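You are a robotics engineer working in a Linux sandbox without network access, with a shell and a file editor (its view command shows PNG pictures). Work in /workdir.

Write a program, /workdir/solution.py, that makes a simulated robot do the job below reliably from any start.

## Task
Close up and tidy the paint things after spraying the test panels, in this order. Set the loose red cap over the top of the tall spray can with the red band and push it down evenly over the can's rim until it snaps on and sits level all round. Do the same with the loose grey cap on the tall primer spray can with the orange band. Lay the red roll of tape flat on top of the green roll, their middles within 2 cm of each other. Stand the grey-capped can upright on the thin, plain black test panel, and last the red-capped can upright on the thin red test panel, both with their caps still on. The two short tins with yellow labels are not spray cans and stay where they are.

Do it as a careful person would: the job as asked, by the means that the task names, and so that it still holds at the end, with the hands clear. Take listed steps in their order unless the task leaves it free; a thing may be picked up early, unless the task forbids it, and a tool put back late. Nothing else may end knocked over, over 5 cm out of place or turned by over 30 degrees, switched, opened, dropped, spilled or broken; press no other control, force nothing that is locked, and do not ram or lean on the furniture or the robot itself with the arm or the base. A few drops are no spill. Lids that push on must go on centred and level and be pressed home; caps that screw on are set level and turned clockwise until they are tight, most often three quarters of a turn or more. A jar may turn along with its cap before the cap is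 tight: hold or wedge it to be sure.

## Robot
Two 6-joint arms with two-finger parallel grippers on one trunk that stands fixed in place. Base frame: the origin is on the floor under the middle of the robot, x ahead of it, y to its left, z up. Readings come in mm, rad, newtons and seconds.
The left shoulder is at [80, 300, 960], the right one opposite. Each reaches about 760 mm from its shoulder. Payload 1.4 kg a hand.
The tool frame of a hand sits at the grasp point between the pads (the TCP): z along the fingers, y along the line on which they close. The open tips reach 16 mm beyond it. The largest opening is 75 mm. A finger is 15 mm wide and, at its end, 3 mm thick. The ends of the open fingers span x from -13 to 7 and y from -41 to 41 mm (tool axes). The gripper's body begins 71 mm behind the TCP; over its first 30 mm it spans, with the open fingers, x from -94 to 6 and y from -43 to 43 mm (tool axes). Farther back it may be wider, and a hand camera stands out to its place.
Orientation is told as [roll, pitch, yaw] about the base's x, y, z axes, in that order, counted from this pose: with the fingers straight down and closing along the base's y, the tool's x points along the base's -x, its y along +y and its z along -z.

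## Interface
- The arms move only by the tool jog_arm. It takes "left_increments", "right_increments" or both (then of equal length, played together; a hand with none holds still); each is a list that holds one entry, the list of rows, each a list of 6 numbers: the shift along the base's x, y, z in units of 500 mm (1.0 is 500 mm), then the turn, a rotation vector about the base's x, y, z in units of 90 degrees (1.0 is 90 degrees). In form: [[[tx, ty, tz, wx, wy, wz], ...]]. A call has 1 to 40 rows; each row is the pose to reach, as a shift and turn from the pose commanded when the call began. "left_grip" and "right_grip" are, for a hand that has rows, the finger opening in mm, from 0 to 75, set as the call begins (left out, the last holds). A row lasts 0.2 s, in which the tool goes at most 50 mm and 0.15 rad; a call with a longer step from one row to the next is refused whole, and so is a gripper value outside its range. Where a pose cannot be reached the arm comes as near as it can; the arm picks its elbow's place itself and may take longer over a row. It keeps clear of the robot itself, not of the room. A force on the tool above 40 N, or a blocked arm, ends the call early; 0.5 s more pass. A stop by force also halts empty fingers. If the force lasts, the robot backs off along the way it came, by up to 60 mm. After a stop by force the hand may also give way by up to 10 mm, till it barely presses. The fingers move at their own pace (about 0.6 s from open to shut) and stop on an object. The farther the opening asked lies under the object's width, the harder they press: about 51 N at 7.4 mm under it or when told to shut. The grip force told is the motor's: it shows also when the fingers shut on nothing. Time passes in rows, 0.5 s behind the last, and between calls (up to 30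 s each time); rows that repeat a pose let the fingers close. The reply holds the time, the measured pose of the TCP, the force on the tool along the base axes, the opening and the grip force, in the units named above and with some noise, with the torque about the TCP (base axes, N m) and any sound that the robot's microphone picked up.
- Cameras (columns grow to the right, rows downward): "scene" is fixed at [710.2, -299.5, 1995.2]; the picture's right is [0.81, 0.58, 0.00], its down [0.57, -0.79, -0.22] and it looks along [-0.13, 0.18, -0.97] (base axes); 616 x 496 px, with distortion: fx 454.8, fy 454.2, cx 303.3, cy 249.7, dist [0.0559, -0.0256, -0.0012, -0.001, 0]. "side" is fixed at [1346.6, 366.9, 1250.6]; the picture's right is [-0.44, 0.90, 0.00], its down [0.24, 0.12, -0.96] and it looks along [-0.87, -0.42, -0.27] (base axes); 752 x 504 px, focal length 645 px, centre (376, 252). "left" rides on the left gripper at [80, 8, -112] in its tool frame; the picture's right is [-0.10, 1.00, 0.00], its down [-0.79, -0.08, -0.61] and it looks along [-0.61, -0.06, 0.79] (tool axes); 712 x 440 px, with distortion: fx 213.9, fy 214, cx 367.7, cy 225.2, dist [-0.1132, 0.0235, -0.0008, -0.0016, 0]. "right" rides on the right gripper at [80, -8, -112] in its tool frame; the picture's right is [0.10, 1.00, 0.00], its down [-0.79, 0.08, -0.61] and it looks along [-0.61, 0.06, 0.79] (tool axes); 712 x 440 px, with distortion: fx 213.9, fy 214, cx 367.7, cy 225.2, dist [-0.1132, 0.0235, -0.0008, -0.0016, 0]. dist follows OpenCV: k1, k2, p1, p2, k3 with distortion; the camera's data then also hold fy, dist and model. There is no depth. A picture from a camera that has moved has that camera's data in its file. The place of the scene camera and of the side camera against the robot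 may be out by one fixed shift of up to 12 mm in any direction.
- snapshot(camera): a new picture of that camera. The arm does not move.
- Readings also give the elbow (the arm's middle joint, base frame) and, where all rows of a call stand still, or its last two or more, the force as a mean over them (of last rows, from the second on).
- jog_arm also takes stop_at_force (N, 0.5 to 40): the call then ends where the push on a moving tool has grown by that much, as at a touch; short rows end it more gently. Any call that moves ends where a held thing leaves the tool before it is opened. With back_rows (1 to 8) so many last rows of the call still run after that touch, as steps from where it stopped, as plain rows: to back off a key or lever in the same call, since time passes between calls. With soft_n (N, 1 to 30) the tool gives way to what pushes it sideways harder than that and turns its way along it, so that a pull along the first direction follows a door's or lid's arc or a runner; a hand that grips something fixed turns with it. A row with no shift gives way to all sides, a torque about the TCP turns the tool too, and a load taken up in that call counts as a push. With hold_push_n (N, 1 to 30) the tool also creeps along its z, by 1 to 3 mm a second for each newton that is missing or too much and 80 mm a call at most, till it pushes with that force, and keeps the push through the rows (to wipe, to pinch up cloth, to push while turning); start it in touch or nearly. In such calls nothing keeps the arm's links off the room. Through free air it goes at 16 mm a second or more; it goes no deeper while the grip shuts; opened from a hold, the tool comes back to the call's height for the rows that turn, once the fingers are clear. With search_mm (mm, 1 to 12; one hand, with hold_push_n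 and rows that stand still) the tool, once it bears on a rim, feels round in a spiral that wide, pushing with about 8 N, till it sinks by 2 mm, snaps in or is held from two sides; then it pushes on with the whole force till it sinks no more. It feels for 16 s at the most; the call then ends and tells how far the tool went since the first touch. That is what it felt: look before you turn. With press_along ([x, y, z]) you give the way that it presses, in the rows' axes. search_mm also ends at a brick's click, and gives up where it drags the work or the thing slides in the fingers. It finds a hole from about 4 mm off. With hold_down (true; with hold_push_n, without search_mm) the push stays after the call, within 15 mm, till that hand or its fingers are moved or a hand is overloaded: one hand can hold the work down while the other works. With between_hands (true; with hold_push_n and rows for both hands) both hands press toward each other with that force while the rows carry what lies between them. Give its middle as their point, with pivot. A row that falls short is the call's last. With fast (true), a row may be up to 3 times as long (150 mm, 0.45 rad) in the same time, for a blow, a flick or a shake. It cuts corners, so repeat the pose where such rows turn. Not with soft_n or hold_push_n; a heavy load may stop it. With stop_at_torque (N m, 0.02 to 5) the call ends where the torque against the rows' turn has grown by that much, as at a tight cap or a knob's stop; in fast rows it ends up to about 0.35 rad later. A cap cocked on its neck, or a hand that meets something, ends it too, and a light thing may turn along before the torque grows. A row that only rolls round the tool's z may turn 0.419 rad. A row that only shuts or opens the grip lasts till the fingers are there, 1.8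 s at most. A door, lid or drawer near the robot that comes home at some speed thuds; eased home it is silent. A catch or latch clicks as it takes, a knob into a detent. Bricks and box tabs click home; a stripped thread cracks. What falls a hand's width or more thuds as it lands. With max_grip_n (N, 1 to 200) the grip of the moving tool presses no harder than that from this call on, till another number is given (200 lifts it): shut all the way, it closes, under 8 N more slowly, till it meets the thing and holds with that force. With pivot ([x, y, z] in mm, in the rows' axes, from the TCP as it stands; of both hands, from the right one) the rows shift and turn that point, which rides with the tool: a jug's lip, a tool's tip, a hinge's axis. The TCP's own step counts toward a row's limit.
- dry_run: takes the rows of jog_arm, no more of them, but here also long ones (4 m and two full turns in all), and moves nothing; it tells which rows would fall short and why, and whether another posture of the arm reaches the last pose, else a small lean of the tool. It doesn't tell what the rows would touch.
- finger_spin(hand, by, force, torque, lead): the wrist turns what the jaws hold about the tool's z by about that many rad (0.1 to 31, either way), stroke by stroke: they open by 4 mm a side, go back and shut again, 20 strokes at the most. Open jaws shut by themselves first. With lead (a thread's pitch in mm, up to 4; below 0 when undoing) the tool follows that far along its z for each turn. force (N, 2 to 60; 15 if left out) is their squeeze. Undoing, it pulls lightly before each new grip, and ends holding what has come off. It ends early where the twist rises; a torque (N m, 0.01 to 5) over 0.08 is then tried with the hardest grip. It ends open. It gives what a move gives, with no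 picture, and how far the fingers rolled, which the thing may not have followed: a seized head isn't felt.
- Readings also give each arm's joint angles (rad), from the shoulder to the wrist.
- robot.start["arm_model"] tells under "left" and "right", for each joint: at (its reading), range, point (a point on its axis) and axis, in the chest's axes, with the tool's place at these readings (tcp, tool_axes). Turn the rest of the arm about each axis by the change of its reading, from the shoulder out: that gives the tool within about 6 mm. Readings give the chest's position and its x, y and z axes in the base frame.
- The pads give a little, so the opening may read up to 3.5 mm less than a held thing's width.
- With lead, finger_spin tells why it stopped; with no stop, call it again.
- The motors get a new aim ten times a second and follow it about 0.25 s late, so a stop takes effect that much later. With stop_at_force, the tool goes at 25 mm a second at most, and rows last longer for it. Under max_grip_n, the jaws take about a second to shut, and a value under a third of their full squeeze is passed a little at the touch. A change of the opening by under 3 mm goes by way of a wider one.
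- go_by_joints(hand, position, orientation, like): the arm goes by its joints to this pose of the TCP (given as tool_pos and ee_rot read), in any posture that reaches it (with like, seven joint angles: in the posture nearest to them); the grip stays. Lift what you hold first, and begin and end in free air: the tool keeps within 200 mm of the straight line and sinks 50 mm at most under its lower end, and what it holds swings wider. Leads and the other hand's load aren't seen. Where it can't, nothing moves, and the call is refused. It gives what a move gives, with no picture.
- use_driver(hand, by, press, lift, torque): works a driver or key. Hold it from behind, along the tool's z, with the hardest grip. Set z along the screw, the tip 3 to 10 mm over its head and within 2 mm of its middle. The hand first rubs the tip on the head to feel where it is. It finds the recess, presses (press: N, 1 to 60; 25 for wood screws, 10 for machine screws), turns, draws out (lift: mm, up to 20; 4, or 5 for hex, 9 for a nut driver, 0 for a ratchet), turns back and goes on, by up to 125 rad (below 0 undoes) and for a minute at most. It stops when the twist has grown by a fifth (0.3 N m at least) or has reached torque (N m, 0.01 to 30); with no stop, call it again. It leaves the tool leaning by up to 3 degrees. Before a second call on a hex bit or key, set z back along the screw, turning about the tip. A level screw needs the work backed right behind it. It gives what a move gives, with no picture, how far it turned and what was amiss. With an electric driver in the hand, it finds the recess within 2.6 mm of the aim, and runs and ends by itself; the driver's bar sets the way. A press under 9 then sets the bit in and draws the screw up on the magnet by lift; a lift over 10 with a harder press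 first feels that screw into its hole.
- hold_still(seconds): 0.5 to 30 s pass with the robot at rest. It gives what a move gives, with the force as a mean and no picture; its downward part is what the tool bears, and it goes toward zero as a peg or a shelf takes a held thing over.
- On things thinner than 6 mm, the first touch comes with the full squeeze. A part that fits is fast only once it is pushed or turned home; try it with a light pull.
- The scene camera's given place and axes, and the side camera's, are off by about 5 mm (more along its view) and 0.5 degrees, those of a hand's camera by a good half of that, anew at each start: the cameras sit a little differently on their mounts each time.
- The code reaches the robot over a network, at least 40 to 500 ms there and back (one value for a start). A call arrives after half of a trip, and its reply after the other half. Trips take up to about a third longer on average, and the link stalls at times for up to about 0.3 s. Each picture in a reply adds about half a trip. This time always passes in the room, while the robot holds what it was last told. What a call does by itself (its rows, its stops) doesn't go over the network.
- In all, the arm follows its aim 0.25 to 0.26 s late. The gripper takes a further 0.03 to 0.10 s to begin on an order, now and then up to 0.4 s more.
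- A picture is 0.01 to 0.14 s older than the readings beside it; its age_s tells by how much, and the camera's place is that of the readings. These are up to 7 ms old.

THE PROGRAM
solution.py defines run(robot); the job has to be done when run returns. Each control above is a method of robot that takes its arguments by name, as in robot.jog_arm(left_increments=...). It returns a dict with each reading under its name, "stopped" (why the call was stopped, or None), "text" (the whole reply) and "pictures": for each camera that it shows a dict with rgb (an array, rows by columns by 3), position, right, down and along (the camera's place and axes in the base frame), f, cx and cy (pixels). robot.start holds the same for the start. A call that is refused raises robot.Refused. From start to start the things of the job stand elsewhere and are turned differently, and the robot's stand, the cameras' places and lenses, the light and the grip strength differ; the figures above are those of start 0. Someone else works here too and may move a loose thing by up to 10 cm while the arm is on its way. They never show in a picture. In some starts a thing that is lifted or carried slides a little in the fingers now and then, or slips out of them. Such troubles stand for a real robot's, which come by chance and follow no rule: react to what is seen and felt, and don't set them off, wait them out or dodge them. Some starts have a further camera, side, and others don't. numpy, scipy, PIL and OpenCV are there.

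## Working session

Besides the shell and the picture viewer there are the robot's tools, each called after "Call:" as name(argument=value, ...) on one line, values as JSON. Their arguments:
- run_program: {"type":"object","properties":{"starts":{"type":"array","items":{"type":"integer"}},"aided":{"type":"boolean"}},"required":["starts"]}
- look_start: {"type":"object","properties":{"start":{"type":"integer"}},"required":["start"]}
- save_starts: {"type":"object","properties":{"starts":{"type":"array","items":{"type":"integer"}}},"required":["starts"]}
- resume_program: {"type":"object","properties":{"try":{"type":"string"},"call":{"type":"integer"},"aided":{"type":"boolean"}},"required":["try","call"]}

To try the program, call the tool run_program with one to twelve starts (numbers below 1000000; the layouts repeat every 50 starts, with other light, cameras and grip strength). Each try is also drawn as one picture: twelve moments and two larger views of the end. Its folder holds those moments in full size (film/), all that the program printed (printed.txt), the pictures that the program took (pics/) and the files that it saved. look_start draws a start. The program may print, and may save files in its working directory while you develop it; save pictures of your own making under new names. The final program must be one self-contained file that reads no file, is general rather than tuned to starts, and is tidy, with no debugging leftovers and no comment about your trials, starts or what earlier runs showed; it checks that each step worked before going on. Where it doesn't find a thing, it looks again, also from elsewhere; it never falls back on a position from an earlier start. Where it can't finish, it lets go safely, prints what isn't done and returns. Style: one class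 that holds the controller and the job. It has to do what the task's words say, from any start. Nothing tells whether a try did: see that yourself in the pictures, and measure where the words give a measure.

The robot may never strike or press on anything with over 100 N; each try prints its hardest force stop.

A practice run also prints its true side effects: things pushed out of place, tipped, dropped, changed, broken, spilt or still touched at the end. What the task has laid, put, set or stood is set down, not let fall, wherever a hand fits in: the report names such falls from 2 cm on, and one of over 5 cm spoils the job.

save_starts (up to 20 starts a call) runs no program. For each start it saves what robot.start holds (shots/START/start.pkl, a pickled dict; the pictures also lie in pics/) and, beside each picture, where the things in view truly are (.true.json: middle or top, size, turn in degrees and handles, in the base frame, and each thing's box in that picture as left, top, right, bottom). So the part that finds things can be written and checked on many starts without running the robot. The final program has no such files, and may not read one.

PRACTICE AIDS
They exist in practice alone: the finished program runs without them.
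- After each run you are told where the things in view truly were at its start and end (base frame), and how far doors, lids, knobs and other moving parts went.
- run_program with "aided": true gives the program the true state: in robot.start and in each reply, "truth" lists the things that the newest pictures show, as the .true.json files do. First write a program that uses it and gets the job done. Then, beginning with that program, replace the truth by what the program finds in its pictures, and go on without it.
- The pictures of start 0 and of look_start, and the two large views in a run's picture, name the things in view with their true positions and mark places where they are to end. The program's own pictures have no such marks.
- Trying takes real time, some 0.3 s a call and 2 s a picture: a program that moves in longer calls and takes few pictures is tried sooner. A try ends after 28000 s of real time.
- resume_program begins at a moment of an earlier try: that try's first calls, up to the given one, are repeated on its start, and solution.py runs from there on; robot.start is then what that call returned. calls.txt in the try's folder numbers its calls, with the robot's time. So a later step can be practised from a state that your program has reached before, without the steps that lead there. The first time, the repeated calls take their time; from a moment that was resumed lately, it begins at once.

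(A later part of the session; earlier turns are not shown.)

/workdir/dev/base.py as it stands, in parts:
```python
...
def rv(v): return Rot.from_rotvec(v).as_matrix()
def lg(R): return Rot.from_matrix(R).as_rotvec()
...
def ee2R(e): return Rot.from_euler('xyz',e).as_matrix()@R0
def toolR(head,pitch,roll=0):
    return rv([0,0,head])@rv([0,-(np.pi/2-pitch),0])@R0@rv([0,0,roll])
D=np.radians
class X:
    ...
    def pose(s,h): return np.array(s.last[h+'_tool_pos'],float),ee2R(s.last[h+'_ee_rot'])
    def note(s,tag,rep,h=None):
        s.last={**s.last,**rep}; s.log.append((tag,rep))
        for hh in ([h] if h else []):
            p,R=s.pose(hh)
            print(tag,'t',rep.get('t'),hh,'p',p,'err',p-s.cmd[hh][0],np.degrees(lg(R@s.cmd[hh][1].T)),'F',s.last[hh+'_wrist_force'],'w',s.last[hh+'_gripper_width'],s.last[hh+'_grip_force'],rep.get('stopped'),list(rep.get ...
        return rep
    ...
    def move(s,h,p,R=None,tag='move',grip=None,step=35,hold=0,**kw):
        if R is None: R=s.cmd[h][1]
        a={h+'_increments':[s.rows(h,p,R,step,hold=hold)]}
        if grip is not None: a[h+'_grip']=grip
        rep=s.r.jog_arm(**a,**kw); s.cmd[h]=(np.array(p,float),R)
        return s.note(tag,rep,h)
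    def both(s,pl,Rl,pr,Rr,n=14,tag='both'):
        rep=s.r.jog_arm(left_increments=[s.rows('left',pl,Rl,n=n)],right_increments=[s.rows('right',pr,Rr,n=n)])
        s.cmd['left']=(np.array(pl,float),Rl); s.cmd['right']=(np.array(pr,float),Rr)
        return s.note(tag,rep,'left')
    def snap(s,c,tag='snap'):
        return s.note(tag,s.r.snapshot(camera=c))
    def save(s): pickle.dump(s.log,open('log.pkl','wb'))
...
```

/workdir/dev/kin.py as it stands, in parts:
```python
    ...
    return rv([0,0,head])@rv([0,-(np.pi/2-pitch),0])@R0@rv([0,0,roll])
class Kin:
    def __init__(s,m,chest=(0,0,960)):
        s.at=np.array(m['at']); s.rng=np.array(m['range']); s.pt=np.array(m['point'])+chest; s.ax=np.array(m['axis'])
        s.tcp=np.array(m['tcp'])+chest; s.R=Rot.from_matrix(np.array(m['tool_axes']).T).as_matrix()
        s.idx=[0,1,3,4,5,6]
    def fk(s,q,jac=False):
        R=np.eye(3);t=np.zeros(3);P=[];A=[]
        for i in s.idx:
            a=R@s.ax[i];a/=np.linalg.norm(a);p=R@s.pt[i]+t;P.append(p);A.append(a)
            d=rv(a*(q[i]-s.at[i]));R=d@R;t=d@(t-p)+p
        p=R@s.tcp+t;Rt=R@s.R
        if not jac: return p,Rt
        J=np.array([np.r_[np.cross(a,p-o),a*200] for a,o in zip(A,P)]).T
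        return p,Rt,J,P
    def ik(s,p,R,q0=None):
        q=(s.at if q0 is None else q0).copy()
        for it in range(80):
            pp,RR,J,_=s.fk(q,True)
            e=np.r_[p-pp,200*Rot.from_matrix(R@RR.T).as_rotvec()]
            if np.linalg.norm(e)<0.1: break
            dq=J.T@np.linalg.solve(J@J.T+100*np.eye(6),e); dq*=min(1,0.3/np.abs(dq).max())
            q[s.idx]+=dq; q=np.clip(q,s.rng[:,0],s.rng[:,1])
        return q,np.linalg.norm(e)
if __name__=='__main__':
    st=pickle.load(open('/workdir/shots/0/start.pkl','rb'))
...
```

Call:
resume_program(try="004_start1", call=29, aided=true)

```text
start 1: the program ran to its end; ended at 49 s after 11 calls; force stops 0; side effects: spray paint/cap is still touched; picture: runs/005_start1/film.png
truly, at the start (base frame, mm): spray can middle [645.0, 77.0, 939.0], turned 166.0 degrees; spray can middle [536.0, -41.0, 939.0], turned 149.0 degrees; insulating tape middle [606.0, -368.0, 859.0], turned -24.0 degrees; insulating tape middle [452.0, -180.0, 859.0], turned -180.0 degrees; paint test panel middle [657.0, -519.0, 852.0], turned 40.0 degrees; paint test panel middle [595.0, 325.0, 852.0], turned -85.0 degrees; small wax polish tin middle [620.0, -220.0, 886.0], turned -90.0 degrees; small wax polish tin middle [620.0, 200.0, 886.0], turned -90.0 degrees; lid middle [620.0, -220.0, 948.0], turned -90.0 degrees; lid middle [620.0, 200.0, 948.0], turned -90.0 degrees; calibration tile middle [720.0, 390.0, 854.0], turned -88.0 degrees; read button middle [735.0, 492.0, 919.0], slid to -0.0 (shut 0.0, open 3.0); gloss meter middle [735.0, 520.0, 883.0], turned -90.0 degrees; orange polishing pad middle [826.0, -346.0, 969.0], turned -90.0 degrees; yellow backing plate middle [826.0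, -346.0, 985.0], turned to 0.0 degrees (shut 0.0, open 360.0)
truly, at the end (base frame, mm): spray can middle [684.0, 61.0, 939.0], turned 168.0 degrees; spray can middle [536.0, -41.0, 939.0], turned 149.0 degrees; insulating tape middle [606.0, -368.0, 859.0], turned -24.0 degrees; insulating tape middle [452.0, -180.0, 859.0], turned -180.0 degrees; paint test panel middle [657.0, -519.0, 852.0], turned 40.0 degrees; paint test panel middle [595.0, 325.0, 852.0], turned -85.0 degrees; lid middle [661.0, 69.0, 1038.0], turned -104.0 degrees; small wax polish tin middle [620.0, 200.0, 886.0], turned -90.0 degrees; lid middle [620.0, -220.0, 948.0], turned -90.0 degrees; small wax polish tin middle [620.0, -220.0, 886.0], turned -90.0 degrees; calibration tile middle [720.0, 390.0, 854.0], turned -88.0 degrees; read button middle [735.0, 492.0, 919.0], slid to -0.0 (shut 0.0, open 3.0); rotary polisher middle [829.0, -339.0, 1076.0], turned -121.0 degrees; yellow backing plate middle [826.0, -346.0, 985.0], turned to 0.0 degrees (shut 0.0, open 360.0); orange polishing pad middle [826.0, -346.0, 969.0], turned -90.0 degrees
truly, parts that move: read button slides from 0 (shut) to 3 (open) mm: -0 at the start, -0 to -0 on the way, -0 at the end; yellow backing plate turns from 0 (shut) to 360 (open) degrees: 0 at the start, 0 to 0 on the way, 0 at the end; clear button slides from 0 (shut) to 3 (open) mm: -0 at the start, -0 to -0 on the way, -0 at the end; emergency stop slides from 0 (shut) to 6 (open) mm: 0 at the start, 0 to 0 on the way, 0 at the end
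 with: 15', 'left_wrist_torque: [0.06, 0.18, -0.01]', 'left_joint angles: [0.367, 0.609, 0.0, 1.628, -0.677, 1.573, 0.003]', "left joints allow a turn about the tool's z of: [1.92, -1.92]"]
     spray can [659.0, 71.0, 942.0] 4 [850.0, 1033.0]
     lid [659.0, 71.0, 1033.0] 13 [1000.0, 1067.0]
push22 t 42.2 left p [ 667.1   67.9 1039.4] err [21.4 -8.6 14.2] [ -8.76 -22.69   0.22] F [-0.4, -0.6, 1.0] w 64.4 57.2 stopped in row 10 (left hand): the arm was blocked; the commanded pose is now the measured one []
['t: 42.2', 'left_tool_pos: [667.1, 67.9, 1039.4]', 'left_ee_rot: [-3.115, -1.354, 2.754]', 'left_wrist_force: [-0.4, -0.6, 1.0]', 'left_mean force: [-3.82, 1.76, 11.56]', 'left_wrist_torque: [-0.02, -0.11, -0.01]', 'left_joint angles: [0.367, 0.7, 0.0, 1.656, -1.002, 1.574, 0.005]', "left joints allow a turn about the tool's z of: [1.92, -1.92]", 'stops so far: 1', 'stopped in row 10 (left hand): the arm was blocked; the commanded pose is now the measured one']
     spray can [677.0, 64.0, 939.0] 0 [850.0, 1029.0]
     lid [667.0, 67.0, 1034.0] 23 [995.0, 1073.0]
push30 t 45.3 left p [ 666.4   67.8 1035.7] err [20.7 -8.7 10.5] [-11.59 -30.08   0.24] F [-3.4, 1.7, 6.6] w 64.4 57.2 None []
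['t: 45.3', 'left_tool_pos: [666.4, 67.8, 1035.7]', 'left_ee_rot: [-3.124, -1.216, 2.763]', 'left_wrist_force: [-3.4, 1.7, 6.6]', 'left_mean force: [-2.19, 0.92, 5.95]', 'left_still pressing with: 30', 'left_wrist_torque: [0.05, 0.15, 0.0]', 'left_joint angles: [0.367, 0.791, 0.0, 1.669, -1.243, 1.576, 0.005]', "left joints allow a turn about the tool's z of: [1.92, -1.92]", 'stops so far: 1']
     spray can [680.0, 62.0, 940.0] 2 [850.0, 1031.0]
     lid [666.0, 67.0, 1037.0] 33 [995.0, 1080.0]
push30 t 48.8 left p [ 659.7   70.8 1041.9] err [14.  -5.7 16.7] [-16.32 -42.37   0.26] F [-0.6, 0.3, 0.4] w 64.4 57.5 stopped in row 10 (left hand): the arm was blocked; the commanded pose is now the measured one []
['t: 48.8', 'left_tool_pos: [659.7, 70.8, 1041.9]', 'left_ee_rot: [-3.129, -0.986, 2.768]', 'left_wrist_force: [-0.6, 0.3, 0.4]', 'left_mean force: [-6.83, 2.61, 11.06]', 'left_wrist_torque: [-0.05, -0.13, 0.0]', 'left_joint angles: [0.367, 0.934, 0.0, 1.623, -1.573, 1.578, 0.003]', "left joints allow a turn about the tool's z of: [1.92, -0.524]", 'stops so far: 2', 'stopped in row 10 (left hand): the arm was blocked; the commanded pose is now the measured one']
     spray can [684.0, 61.0, 939.0] 0 [850.0, 1029.0]
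     lid [661.0, 69.0, 1038.0] 45 [993.0, 1083.0]
```

```bash
cd /workdir; d=$(ls -d runs/* | tail -1); echo $d; cat $d/printed.txt; ls $d/pics/*.png
```

```text
runs/005_start1
push8 t 35.8 left p [ 650.2   74.5 1027.1] err [ 4.5 -2.   1.9] [-1.67 -4.39  0.06] F [-1.6, 1.3, 4.2] w 64.4 56.9 None []
['t: 35.8', 'left_tool_pos: [650.2, 74.5, 1027.1]', 'left_ee_rot: [-0.026, -1.445, -0.337]', 'left_wrist_force: [-1.6, 1.3, 4.2]', 'left_mean force: [-0.86, 0.78, 5.09]', 'left_still pressing with: 8', 'left_wrist_torque: [0.02, 0.21, -0.05]', 'left_joint angles: [0.365, 0.562, 0.0, 1.581, -0.447, 1.571, 0.003]', "left joints allow a turn about the tool's z of: [1.92, -1.92]"]
     spray can [649.0, 75.0, 940.0] 2 [850.0, 1031.0]
     lid [650.0, 74.0, 1028.0] 5 [999.0, 1057.0]
push15 t 38.8 left p [ 658.8   70.6 1030.5] err [13.1 -5.9  5.3] [ -4.45 -11.67   0.08] F [-1.9, 0.4, 8.1] w 64.4 56.8 None []
['t: 38.8', 'left_tool_pos: [658.8, 70.6, 1030.5]', 'left_ee_rot: [-2.812, -1.56, 2.449]', 'left_wrist_force: [-1.9, 0.4, 8.1]', 'left_mean force: [-2.07, 1.16, 8.45]', 'left_still pressing with: 15', 'left_wrist_torque: [0.06, 0.18, -0.01]', 'left_joint angles: [0.367, 0.609, 0.0, 1.628, -0.677, 1.573, 0.003]', "left joints allow a turn about the tool's z of: [1.92, -1.92]"]
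     spray can [659.0, 71.0, 942.0] 4 [850.0, 1033.0]
     lid [659.0, 71.0, 1033.0] 13 [1000.0, 1067.0]
push22 t 42.2 left p [ 667.1   67.9 1039.4] err [21.4 -8.6 14.2] [ -8.76 -22.69   0.22] F [-0.4, -0.6, 1.0] w 64.4 57.2 stopped in row 10 (left hand): the arm was blocked; the commanded pose is now the measured one []
['t: 42.2', 'left_tool_pos: [667.1, 67.9, 1039.4]', 'left_ee_rot: [-3.115, -1.354, 2.754]', 'left_wrist_force: [-0.4, -0.6, 1.0]', 'left_mean force: [-3.82, 1.76, 11.56]', 'left_wrist_torque: [-0.02, -0.11, -0.01]', 'left_joint angles: [0.367, 0.7, 0.0, 1.656, -1.002, 1.574, 0.005]', "left joints allow a turn about the tool's z of: [1.92, -1.92]", 'stops so far: 1', 'stopped in row 10 (left hand): the arm was blocked; the commanded pose is now the measured one']
     spray can [677.0, 64.0, 939.0] 0 [850.0, 1029.0]
     lid [667.0, 67.0, 1034.0] 23 [995.0, 1073.0]
push30 t 45.3 left p [ 666.4   67.8 1035.7] err [20.7 -8.7 10.5] [-11.59 -30.08   0.24] F [-3.4, 1.7, 6.6] w 64.4 57.2 None []
['t: 45.3', 'left_tool_pos: [666.4, 67.8, 1035.7]', 'left_ee_rot: [-3.124, -1.216, 2.763]', 'left_wrist_force: [-3.4, 1.7, 6.6]', 'left_mean force: [-2.19, 0.92, 5.95]', 'left_still pressing with: 30', 'left_wrist_torque: [0.05, 0.15, 0.0]', 'left_joint angles: [0.367, 0.791, 0.0, 1.669, -1.243, 1.576, 0.005]', "left joints allow a turn about the tool's z of: [1.92, -1.92]", 'stops so far: 1']
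     spray can [680.0, 62.0, 940.0] 2 [850.0, 1031.0]
     lid [666.0, 67.0, 1037.0] 33 [995.0, 1080.0]
push30 t 48.8 left p [ 659.7   70.8 1041.9] err [14.  -5.7 16.7] [-16.32 -42.37   0.26] F [-0.6, 0.3, 0.4] w 64.4 57.5 stopped in row 10 (left hand): the arm was blocked; the commanded pose is now the measured one []
['t: 48.8', 'left_tool_pos: [659.7, 70.8, 1041.9]', 'left_ee_rot: [-3.129, -0.986, 2.768]', 'left_wrist_force: [-0.6, 0.3, 0.4]', 'left_mean force: [-6.83, 2.61, 11.06]', 'left_wrist_torque: [-0.05, -0.13, 0.0]', 'left_joint angles: [0.367, 0.934, 0.0, 1.623, -1.573, 1.578, 0.003]', "left joints allow a turn about the tool's z of: [1.92, -0.524]", 'stops so far: 2', 'stopped in row 10 (left hand): the arm was blocked; the commanded pose is now the measured one']
     spray can [684.0, 61.0, 939.0] 0 [850.0, 1029.0]
     lid [661.0, 69.0, 1038.0] 45 [993.0, 1083.0]
runs/005_start1/pics/038_left.png
runs/005_start1/pics/040_left.png
runs/005_start1/pics/043_left.png
runs/005_start1/pics/045_left.png
runs/005_start1/pics/048_left.png
runs/005_start1/pics/049_side.png
```

```bash
cd /workdir; cat > dev/stiff.py <<'E'
import sys,re; sys.path.insert(0,'dev')
from base import *
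from kin import Kin
L=pickle.load(open('runs/004_start1/log.pkl','rb'))
k=Kin(L[0][1]['arm_model']['left'])
lines=[l for l in open('runs/004_start1/printed.txt') if ' left p ' in l]
reps=[(t,r) for t,r in L[1:] if 'left_tool_pos' in r]
np.set_printoptions(precision=3,suppress=True,linewidth=200)
for l,(t,r) in zip(lines,reps):
    m=re.search(r'err \[(.*?)\] \[(.*?)\]',l); e=np.array(m[1].split(),float); w=np.radians(np.array(m[2].split(),float))
    q=np.array(r['left_joint angles']); p,R,J,_=k.fk(q,True)
    pm=np.array(r['left_tool_pos']); Rm=ee2R(r['left_ee_rot'])
    qm,_=k.ik(pm,Rm,q)
    qc,_=k.ik(pm-e,rv(-w)@Rm,q)
    F=np.array(r.get('left_mean force',r['left_wrist_force']));T=np.array(r['left_wrist_torque'])
    tau=-(J[:3].T@F/1000+J[3:].T@T/200)
    print(t,'fkerr',p-pm,np.degrees(lg(R@Rm.T)),'dq',(qc-qm)[k.idx],'tau',tau)
E
python3 dev/stiff.py
```

```text
both fkerr [ 0.106  0.096 -0.038] [ 0.013 -0.04  -0.063] dq [-0.003 -0.011 -0.014  0.007  0.002 -0.003] tau [-0.086 -0.857 -1.266 -0.496 -0.014  0.045]
both fkerr [-0.275  0.332  0.403] [ 0.016 -0.041 -0.014] dq [-0.002 -0.003  0.008 -0.013  0.003  0.001] tau [ 0.245 -0.105 -0.238 -0.13  -0.098  0.037]
move fkerr [-0.324 -0.068 -0.566] [0.076 0.066 0.092] dq [ 0.005  0.008 -0.009 -0.008  0.001 -0.005] tau [ 0.446  0.731 -0.723 -0.218 -0.181  0.076]
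pre fkerr [ 0.359 -0.033  0.944] [ 0.031 -0.101  0.036] dq [ 0.004  0.002 -0.004 -0.005  0.001 -0.005] tau [ 0.446  0.286 -0.757 -0.247 -0.191  0.017]
 corr fkerr [0.16  0.4   0.748] [ 0.011 -0.155 -0.079] dq [ 0.004  0.001 -0.004  0.002  0.002 -0.005] tau [-0.212  0.605 -0.853 -0.169  0.054 -0.014]
 corr fkerr [0.16  0.6   0.748] [ 0.011 -0.155 -0.079] dq [ 0.003  0.003  0.002 -0.005  0.001 -0.005] tau [ 0.582  0.959  0.293  0.259 -0.177  0.022]
at fkerr [-0.319 -0.389 -0.33 ] [0.053 0.07  0.034] dq [ 0.003  0.009 -0.005  0.008  0.002 -0.005] tau [ 0.097  0.433 -0.662 -0.157 -0.034 -0.002]
 corr fkerr [ 0.038 -0.058  0.346] [ 0.032 -0.043 -0.079] dq [ 0.004  0.007 -0.001 -0.008  0.001 -0.005] tau [ 0.099  0.578 -0.418 -0.073 -0.034 -0.001]
 corr fkerr [ 0.04  -0.112  0.047] [ 0.049  0.071 -0.079] dq [ 0.004  0.002 -0.007  0.005  0.002 -0.005] tau [ 0.059  0.024 -0.93  -0.306 -0.02  -0.015]
close fkerr [-0.078 -0.501 -0.179] [ 0.02   0.073 -0.087] dq [ 0.003  0.003 -0.006  0.003  0.001 -0.002] tau [ 0.307 -0.008 -0.535 -0.173 -0.112  0.057]
lift fkerr [ 0.044 -0.028  0.784] [-0.003 -0.156  0.027] dq [ 0.001 -0.014 -0.006 -0.001 -0.001 -0.003] tau [ 0.124 -1.461 -1.87  -0.891 -0.03   0.016]
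over fkerr [-0.095  0.603 -0.312] [ 0.048  0.123 -0.087] dq [ 0.002  0.018 -0.017  0.005 -0.003 -0.004] tau [-0.304 -0.076 -1.212 -0.762  0.071 -0.007]
 corr fkerr [ 0.203  0.551 -0.505] [0.035 0.006 0.082] dq [ 0.004  0.017 -0.015 -0.003  0.002 -0.003] tau [ 0.763 -0.027 -1.211 -0.772 -0.212  0.09 ]
 corr fkerr [ 0.209  0.607 -0.836] [0.033 0.007 0.082] dq [ 0.004  0.015 -0.011 -0.002  0.002 -0.002] tau [ 0.734 -0.315 -1.431 -0.872 -0.176  0.068]
over fkerr [-0.015  0.286 -0.195] [ 0.011 -0.046  0.025] dq [ 0.001  0.009  0.012 -0.018 -0.002 -0.003] tau [ 0.905  1.18   1.044  0.495 -0.214  0.082]
 corr fkerr [ 0.295  0.644 -0.183] [0.033 0.007 0.025] dq [ 0.002  0.013  0.007 -0.018 -0.001 -0.003] tau [ 0.434  1.575  1.19   0.502 -0.094  0.   ]
 corr fkerr [-0.193 -0.385 -0.493] [ 0.035  0.006 -0.09 ] dq [ 0.002  0.014  0.002 -0.016 -0.001 -0.003] tau [ 0.154  0.786  0.322  0.067 -0.034  0.016]
down fkerr [ 0.047  0.692 -0.768] [0.075 0.113 0.025] dq [ 0.002  0.008  0.012 -0.021 -0.    -0.003] tau [0.055 1.212 0.857 0.352 0.012 0.021]
down fkerr [-0.057 -0.595 -0.179] [ 0.033  0.007 -0.09 ] dq [ 0.002  0.011  0.009 -0.018 -0.001 -0.003] tau [ 0.053  1.203  1.055  0.485 -0.02   0.032]
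down fkerr [-0.131 -0.358 -0.12 ] [ 0.013 -0.047 -0.09 ] dq [ 0.002  0.009  0.013 -0.02  -0.001 -0.003] tau [ 0.059  1.461  1.422  0.676 -0.017  0.01 ]
down fkerr [-0.088 -0.022 -0.603] [ 0.053  0.06  -0.09 ] dq [ 0.001  0.01   0.012 -0.02  -0.002 -0.003] tau [ 0.286  1.321  1.047  0.455 -0.086  0.032]
down fkerr [-0.128 -0.354 -0.486] [ 0.053  0.06  -0.09 ] dq [ 0.002  0.013  0.008 -0.02  -0.001 -0.003] tau [ 0.114  1.41   1.066  0.478 -0.039  0.012]
down fkerr [ 0.027  0.087 -0.302] [ 0.03  -0.053  0.023] dq [ 0.002  0.017  0.012 -0.023  0.001 -0.003] tau [0.066 1.668 1.314 0.563 0.021 0.04 ]
down fkerr [ 0.099  0.13  -0.688] [ 0.059  0.058 -0.034] dq [ 0.001  0.021  0.013 -0.015 -0.001 -0.003] tau [ 0.055  2.005  1.211  0.478 -0.013  0.033]
down fkerr [ 0.153  0.366 -0.446] [0.035 0.006 0.023] dq [ 0.001  0.024  0.015 -0.007 -0.    -0.003] tau [ 0.148  1.972  1.294  0.504 -0.023  0.003]
down fkerr [-0.193  0.278  0.197] [0.038 0.005 0.021] dq [ 0.001  0.026  0.017  0.003  0.    -0.003] tau [ 0.22   2.358  1.597  0.672 -0.087  0.004]
down fkerr [-0.035 -0.523 -0.376] [ 0.006  0.017 -0.092] dq [ 0.     0.03   0.017  0.013 -0.001 -0.003] tau [ 0.267  2.687  1.81   0.801 -0.069  0.008]
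down fkerr [-0.309 -0.564 -0.334] [ 0.023  0.011 -0.094] dq [ 0.     0.032  0.019  0.02  -0.001 -0.003] tau [ 0.087  2.965  1.956  0.834 -0.016  0.006]
down fkerr [-0.018  0.203 -0.431] [0.032 0.008 0.076] dq [ 0.002  0.033  0.023  0.029  0.002 -0.003] tau [ 0.049  3.153  2.013  0.883 -0.028 -0.004]
```

```bash
cd /workdir; python3 - <<'E'
k=open('dev/kin.py').read()
k=k[k.index('class Kin'):k.index("if __name__")]
b=open('dev/base.py').read()
if 'class Kin' not in b: open('dev/base.py','w').write(b+k+"\nKP=np.array([80,80,80,10,10,10.])\n")
import pickle
L=pickle.load(open('runs/004_start1/log.pkl','rb'))
open('dev/am.py','w').write('AM='+repr(L[0][1]['arm_model'])+'\n')
E
cat > dev/e4.py <<'E'
def run(robot):
    x=X(robot); print('arm_model' in robot.start)
    def rep_l(rep):
        for o in rep['truth']:
            if o['name'] in('lid','spray can') and o['centre'][1]>0: print('    ',o['name'],o['centre'],o['tilt'],o['foot_top_z'])
    try:
        k=Kin(AM['left']); p0,R0_=x.pose('left')
        q0,_=k.ik(p0,R0_,np.array(x.last['left_joint angles']))
        _,_,J,_=k.fk(q0,True)
        for F in range(3,34,3):
            q=q0.copy(); q[k.idx]+=J[:3].T@[0,0,-F]/1000/KP
            p,R=k.fk(q)
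            rep=x.move('left',p,R,hold=2,tag=f'push{F}',step=15)
            print([l for l in rep['text'].split('\n') if not l.startswith(('right','chest','left_elb','left_grip','t:','left_tool','left_ee','left joints'))])
            rep_l(x.snap('left'))
            if rep['stopped']: break
        x.snap('side')
    finally: x.save()
E
cat dev/base.py dev/am.py dev/e4.py > solution.py
```

```text
(no output)
```

Call:
resume_program(try="004_start1", call=29, aided=true)

```text
start 1: the program ran to its end; ended at 40 s after 7 calls; force stops 0; side effects: spray paint/cap is still touched; picture: runs/006_start1/film.png
truly, at the start (base frame, mm): spray can middle [645.0, 77.0, 939.0], turned 166.0 degrees; spray can middle [536.0, -41.0, 939.0], turned 149.0 degrees; insulating tape middle [606.0, -368.0, 859.0], turned -24.0 degrees; insulating tape middle [452.0, -180.0, 859.0], turned -180.0 degrees; paint test panel middle [657.0, -519.0, 852.0], turned 40.0 degrees; paint test panel middle [595.0, 325.0, 852.0], turned -85.0 degrees; small wax polish tin middle [620.0, -220.0, 886.0], turned -90.0 degrees; small wax polish tin middle [620.0, 200.0, 886.0], turned -90.0 degrees; lid middle [620.0, -220.0, 948.0], turned -90.0 degrees; lid middle [620.0, 200.0, 948.0], turned -90.0 degrees; calibration tile middle [720.0, 390.0, 854.0], turned -88.0 degrees; read button middle [735.0, 492.0, 919.0], slid to -0.0 (shut 0.0, open 3.0); gloss meter middle [735.0, 520.0, 883.0], turned -90.0 degrees; orange polishing pad middle [826.0, -346.0, 969.0], turned -90.0 degrees; yellow backing plate middle [826.0, -346.0, 985.0], turned to 0.0 degrees (shut 0.0, open 360.0)
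truly, at the end (base frame, mm): spray can middle [646.0, 77.0, 939.0], turned 166.0 degrees; spray can middle [536.0, -41.0, 939.0], turned 149.0 degrees; insulating tape middle [606.0, -368.0, 859.0], turned -24.0 degrees; insulating tape middle [452.0, -180.0, 859.0], turned -180.0 degrees; paint test panel middle [657.0, -519.0, 852.0], turned 40.0 degrees; paint test panel middle [595.0, 325.0, 852.0], turned -85.0 degrees; lid middle [647.0, 76.0, 1026.0], turned -101.0 degrees; small wax polish tin middle [620.0, 200.0, 886.0], turned -90.0 degrees; lid middle [620.0, -220.0, 948.0], turned -90.0 degrees; small wax polish tin middle [620.0, -220.0, 886.0], turned -90.0 degrees; calibration tile middle [720.0, 390.0, 854.0], turned -88.0 degrees; read button middle [735.0, 492.0, 919.0], slid to -0.0 (shut 0.0, open 3.0)
truly, parts that move: read button slides from 0 (shut) to 3 (open) mm: -0 at the start, -0 to -0 on the way, -0 at the end; yellow backing plate turns from 0 (shut) to 360 (open) degrees: 0 at the start, 0 to 0 on the way, 0 at the end
True
push3 t 34.8 left p [ 645.3   76.3 1022.8] err [ 8.14 -3.46 34.4 ] [-2.23 -5.72 -0.05] F [-0.1, 0.7, 4.0] w 64.4 56.9 None []
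['left_wrist_force: [-0.1, 0.7, 4.0]', 'left_mean force: [0.23, 0.41, 5.24]', 'left_wrist_torque: [0.01, 0.18, -0.05]', 'left_joint angles: [0.365, 0.55, 0.0, 1.538, -0.307, 1.573, 0.003]']
     spray can [646.0, 77.0, 939.0] 0 [850.0, 1029.0]
     lid [646.0, 76.0, 1024.0] 0 [998.0, 1050.0]
push6 t 36.8 left p [ 645.1   76.6 1021.1] err [19.26 -7.48 68.13] [ -4.34 -11.36   0.12] F [0.0, -0.3, 7.4] w 64.4 56.8 None []
['left_wrist_force: [0.0, -0.3, 7.4]', 'left_mean force: [-0.34, 0.67, 7.51]', 'left_wrist_torque: [0.07, 0.21, -0.03]', 'left_joint angles: [0.365, 0.552, 0.0, 1.541, -0.312, 1.573, 0.003]']
     spray can [646.0, 77.0, 939.0] 0 [850.0, 1029.0]
     lid [646.0, 76.0, 1024.0] 0 [998.0, 1050.0]
push9 t 39.3 left p [ 647.7   75.8 1029.3] err [ 35.8 -13.6 110.1] [ -7.24 -18.85   0.19] F [-0.3, -0.5, 0.6] w 64.4 57.2 stopped in row 5 (left hand): the arm was blocked; the commanded pose is now the measured one []
['left_wrist_force: [-0.3, -0.5, 0.6]', 'left_mean force: [-0.63, 0.9, 9.59]', 'left_wrist_torque: [-0.03, -0.12, -0.01]', 'left_joint angles: [0.365, 0.55, 0.0, 1.541, -0.339, 1.573, 0.005]', 'stops so far: 1', 'stopped in row 5 (left hand): the arm was blocked; the commanded pose is now the measured one']
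     spray can [646.0, 77.0, 939.0] 0 [850.0, 1029.0]
     lid [647.0, 76.0, 1026.0] 1 [1000.0, 1053.0]
```

```bash
cd /workdir; d=$(ls -d runs/* | tail -1); echo $d; head -c 3500 $d/printed.txt
```

```text
runs/006_start1
True
push3 t 34.8 left p [ 645.3   76.3 1022.8] err [ 8.14 -3.46 34.4 ] [-2.23 -5.72 -0.05] F [-0.1, 0.7, 4.0] w 64.4 56.9 None []
['left_wrist_force: [-0.1, 0.7, 4.0]', 'left_mean force: [0.23, 0.41, 5.24]', 'left_wrist_torque: [0.01, 0.18, -0.05]', 'left_joint angles: [0.365, 0.55, 0.0, 1.538, -0.307, 1.573, 0.003]']
     spray can [646.0, 77.0, 939.0] 0 [850.0, 1029.0]
     lid [646.0, 76.0, 1024.0] 0 [998.0, 1050.0]
push6 t 36.8 left p [ 645.1   76.6 1021.1] err [19.26 -7.48 68.13] [ -4.34 -11.36   0.12] F [0.0, -0.3, 7.4] w 64.4 56.8 None []
['left_wrist_force: [0.0, -0.3, 7.4]', 'left_mean force: [-0.34, 0.67, 7.51]', 'left_wrist_torque: [0.07, 0.21, -0.03]', 'left_joint angles: [0.365, 0.552, 0.0, 1.541, -0.312, 1.573, 0.003]']
     spray can [646.0, 77.0, 939.0] 0 [850.0, 1029.0]
     lid [646.0, 76.0, 1024.0] 0 [998.0, 1050.0]
push9 t 39.3 left p [ 647.7   75.8 1029.3] err [ 35.8 -13.6 110.1] [ -7.24 -18.85   0.19] F [-0.3, -0.5, 0.6] w 64.4 57.2 stopped in row 5 (left hand): the arm was blocked; the commanded pose is now the measured one []
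['left_wrist_force: [-0.3, -0.5, 0.6]', 'left_mean force: [-0.63, 0.9, 9.59]', 'left_wrist_torque: [-0.03, -0.12, -0.01]', 'left_joint angles: [0.365, 0.55, 0.0, 1.541, -0.339, 1.573, 0.005]', 'stops so far: 1', 'stopped in row 5 (left hand): the arm was blocked; the commanded pose is now the measured one']
     spray can [646.0, 77.0, 939.0] 0 [850.0, 1029.0]
     lid [647.0, 76.0, 1026.0] 1 [1000.0, 1053.0]
```

```bash
cd /workdir; cat > dev/e4.py <<'E'
def run(robot):
    x=X(robot)
    def rep_l(rep):
        for o in rep['truth']:
            if o['name'] in('lid','spray can') and o['centre'][1]>0: print('    ',o['name'],o['centre'],o['tilt'],o['foot_top_z'])
    try:
        k=Kin(AM['left']); p0,R0_=x.pose('left')
        q0,_=k.ik(p0,R0_,np.array(x.last['left_joint angles']))
        _,_,J,_=k.fk(q0,True)
        def row(F):
            q=q0.copy(); q[k.idx]+=J[:3].T@[0,0,-F]/1000/KP
            p,R=k.fk(q); return list(np.r_[(p-p0)/500,lg(R@R0_.T)/(np.pi/2)])
        for Fm in (10,14,18,24):
            up=list(np.arange(2,Fm+.1,2)); Fs=up+[Fm]+up[-2::-1]+[0]
            rep=x.note(f'push{Fm}',robot.jog_arm(left_increments=[[row(F) for F in Fs]]),'left')
            print([l for l in rep['text'].split('\n') if not l.startswith(('right','chest','left_elb','left_grip','t:','left_tool','left_ee','left joints'))])
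            rep_l(x.snap('left'))
            if rep['stopped']: break
        x.snap('side')
    finally: x.save()
E
cat dev/base.py dev/am.py dev/e4.py > solution.py
```

```text
(no output)
```

Call:
resume_program(try="004_start1", call=29, aided=true)

```text
start 1: the program ran to its end; ended at 52 s after 9 calls; force stops 0; side effects: spray paint/cap is still touched; picture: runs/007_start1/film.png
truly, at the start (base frame, mm): spray can middle [645.0, 77.0, 939.0], turned 166.0 degrees; spray can middle [536.0, -41.0, 939.0], turned 149.0 degrees; insulating tape middle [606.0, -368.0, 859.0], turned -24.0 degrees; insulating tape middle [452.0, -180.0, 859.0], turned -180.0 degrees; paint test panel middle [657.0, -519.0, 852.0], turned 40.0 degrees; paint test panel middle [595.0, 325.0, 852.0], turned -85.0 degrees; small wax polish tin middle [620.0, -220.0, 886.0], turned -90.0 degrees; small wax polish tin middle [620.0, 200.0, 886.0], turned -90.0 degrees; lid middle [620.0, -220.0, 948.0], turned -90.0 degrees; lid middle [620.0, 200.0, 948.0], turned -90.0 degrees; calibration tile middle [720.0, 390.0, 854.0], turned -88.0 degrees; read button middle [735.0, 492.0, 919.0], slid to -0.0 (shut 0.0, open 3.0); gloss meter middle [735.0, 520.0, 883.0], turned -90.0 degrees; orange polishing pad middle [826.0, -346.0, 969.0], turned -90.0 degrees; yellow backing plate middle [826.0, -346.0, 985.0], turned to 0.0 degrees (shut 0.0, open 360.0)
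truly, at the end (base frame, mm): spray can middle [647.0, 76.0, 939.0], turned 167.0 degrees; spray can middle [536.0, -41.0, 939.0], turned 149.0 degrees; insulating tape middle [606.0, -368.0, 859.0], turned -24.0 degrees; insulating tape middle [452.0, -180.0, 859.0], turned -180.0 degrees; paint test panel middle [657.0, -519.0, 852.0], turned 40.0 degrees; paint test panel middle [595.0, 325.0, 852.0], turned -85.0 degrees; lid middle [647.0, 76.0, 1023.0], turned -100.0 degrees; small wax polish tin middle [620.0, 200.0, 886.0], turned -90.0 degrees; lid middle [620.0, -220.0, 948.0], turned -90.0 degrees; small wax polish tin middle [620.0, -220.0, 886.0], turned -90.0 degrees; calibration tile middle [720.0, 390.0, 854.0], turned -88.0 degrees; read button middle [735.0, 492.0, 919.0], slid to -0.0 (shut 0.0, open 3.0)
truly, parts that move: read button slides from 0 (shut) to 3 (open) mm: -0 at the start, -0 to -0 on the way, -0 at the end; yellow backing plate turns from 0 (shut) to 360 (open) degrees: 0 at the start, 0 to 0 on the way, 0 at the end
push10 t 36.0 left p [ 645.8   76.2 1024.9] err [ 0.1 -0.3 -0.3] [-0.15 -0.25  0.12] F [-1.6, 0.3, 1.8] w 64.4 57.1 None []
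['left_wrist_force: [-1.6, 0.3, 1.8]', 'left_wrist_torque: [0.09, 0.16, -0.09]', 'left_joint angles: [0.367, 0.55, 0.0, 1.538, -0.314, 1.574, 0.005]']
     spray can [646.0, 76.0, 939.0] 0 [850.0, 1029.0]
     lid [646.0, 76.0, 1024.0] 0 [998.0, 1050.0]
push14 t 40.0 left p [ 645.8   76.4 1023.3] err [ 0.1 -0.1 -1.9] [-0.09  0.03  0.07] F [-3.8, 1.7, 1.3] w 64.4 56.7 None []
['left_wrist_force: [-3.8, 1.7, 1.3]', 'left_wrist_torque: [0.04, 0.3, -0.03]', 'left_joint angles: [0.365, 0.552, 0.0, 1.538, -0.311, 1.571, 0.005]', 'heard: snap']
     spray can [646.0, 76.0, 939.0] 0 [850.0, 1029.0]
     lid [646.0, 76.0, 1023.0] 0 [997.0, 1049.0]
push18 t 45.0 left p [ 645.7   75.6 1023.6] err [ 0.  -0.9 -1.6] [-0.15 -0.25  0.24] F [3.2, -0.8, 3.2] w 64.4 57.0 None []
['left_wrist_force: [3.2, -0.8, 3.2]', 'left_wrist_torque: [0.0, 0.46, -0.02]', 'left_joint angles: [0.367, 0.552, 0.0, 1.539, -0.318, 1.578, 0.005]']
     spray can [646.0, 76.0, 939.0] 0 [850.0, 1029.0]
     lid [646.0, 76.0, 1023.0] 0 [997.0, 1049.0]
push24 t 51.0 left p [ 646.1   76.4 1023.4] err [ 0.4 -0.1 -1.8] [-0.21 -0.11  0.02] F [-1.3, 1.6, -1.0] w 64.4 57.0 None []
['left_wrist_force: [-1.3, 1.6, -1.0]', 'left_wrist_torque: [-0.05, 0.01, 0.01]', 'left_joint angles: [0.365, 0.553, 0.0, 1.538, -0.316, 1.573, 0.007]']
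     spray can [647.0, 76.0, 939.0] 0 [850.0, 1029.0]
     lid [647.0, 76.0, 1023.0] 0 [997.0, 1049.0]
```

```bash
cd /workdir; cat > dev/e5.py <<'E'
def run(robot):
    x=X(robot)
    try:
        x.both([380,300,1000],toolR(0,D(90)),[380,-300,1000],toolR(0,D(90)),n=4)
        x.both([300,300,1100],toolR(0,D(30)),[300,-300,1100],toolR(0,D(30)))
        T=x.snap('scene','park')['truth']
        for h,sg in (('left',1),('right',-1)):
            def pick(n): return np.array(max([o for o in T if o['name']==n],key=lambda o:sg*o['centre'][1])['centre'])
            def look(c,pitch,d,z,tag):
                hd=np.arctan2(c[1]-sg*300,c[0]-60); R=toolR(hd,D(pitch)); u=np.array([np.cos(hd),np.sin(hd),0])
                p=c-u*d; p[2]=z
                x.move(h,p,R,hold=1); x.snap(h,tag); return p,R
            c=pick('lid'); k=pick('spray can'); pn=pick('paint test panel')
            look(c,12,130,990,'cap'); p,R=look(c,12,65,958,'cap')
            x.move(h,p+[-30,0,130],R)
            look(k,12,70,1090,'can'); p,R=look(k,12,0,1078,'can')
            x.move(h,p+[0,0,30],R)
            look(pn,50,60,1020,'panel')
            if h=='right':
                for o in T:
                    if o['name']=='insulating tape':
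                        look(np.array(o['centre']),60,30,1000,'tape'); look(np.array(o['centre']),60,15,900,'tape'); x.move(h,x.cmd[h][0]+[-20,0,100])
            x.move(h,[300,sg*300,1100],toolR(0,D(30)))
    finally: x.save()
E
cat dev/base.py dev/e5.py > solution.py
```

```text
(no output)
```

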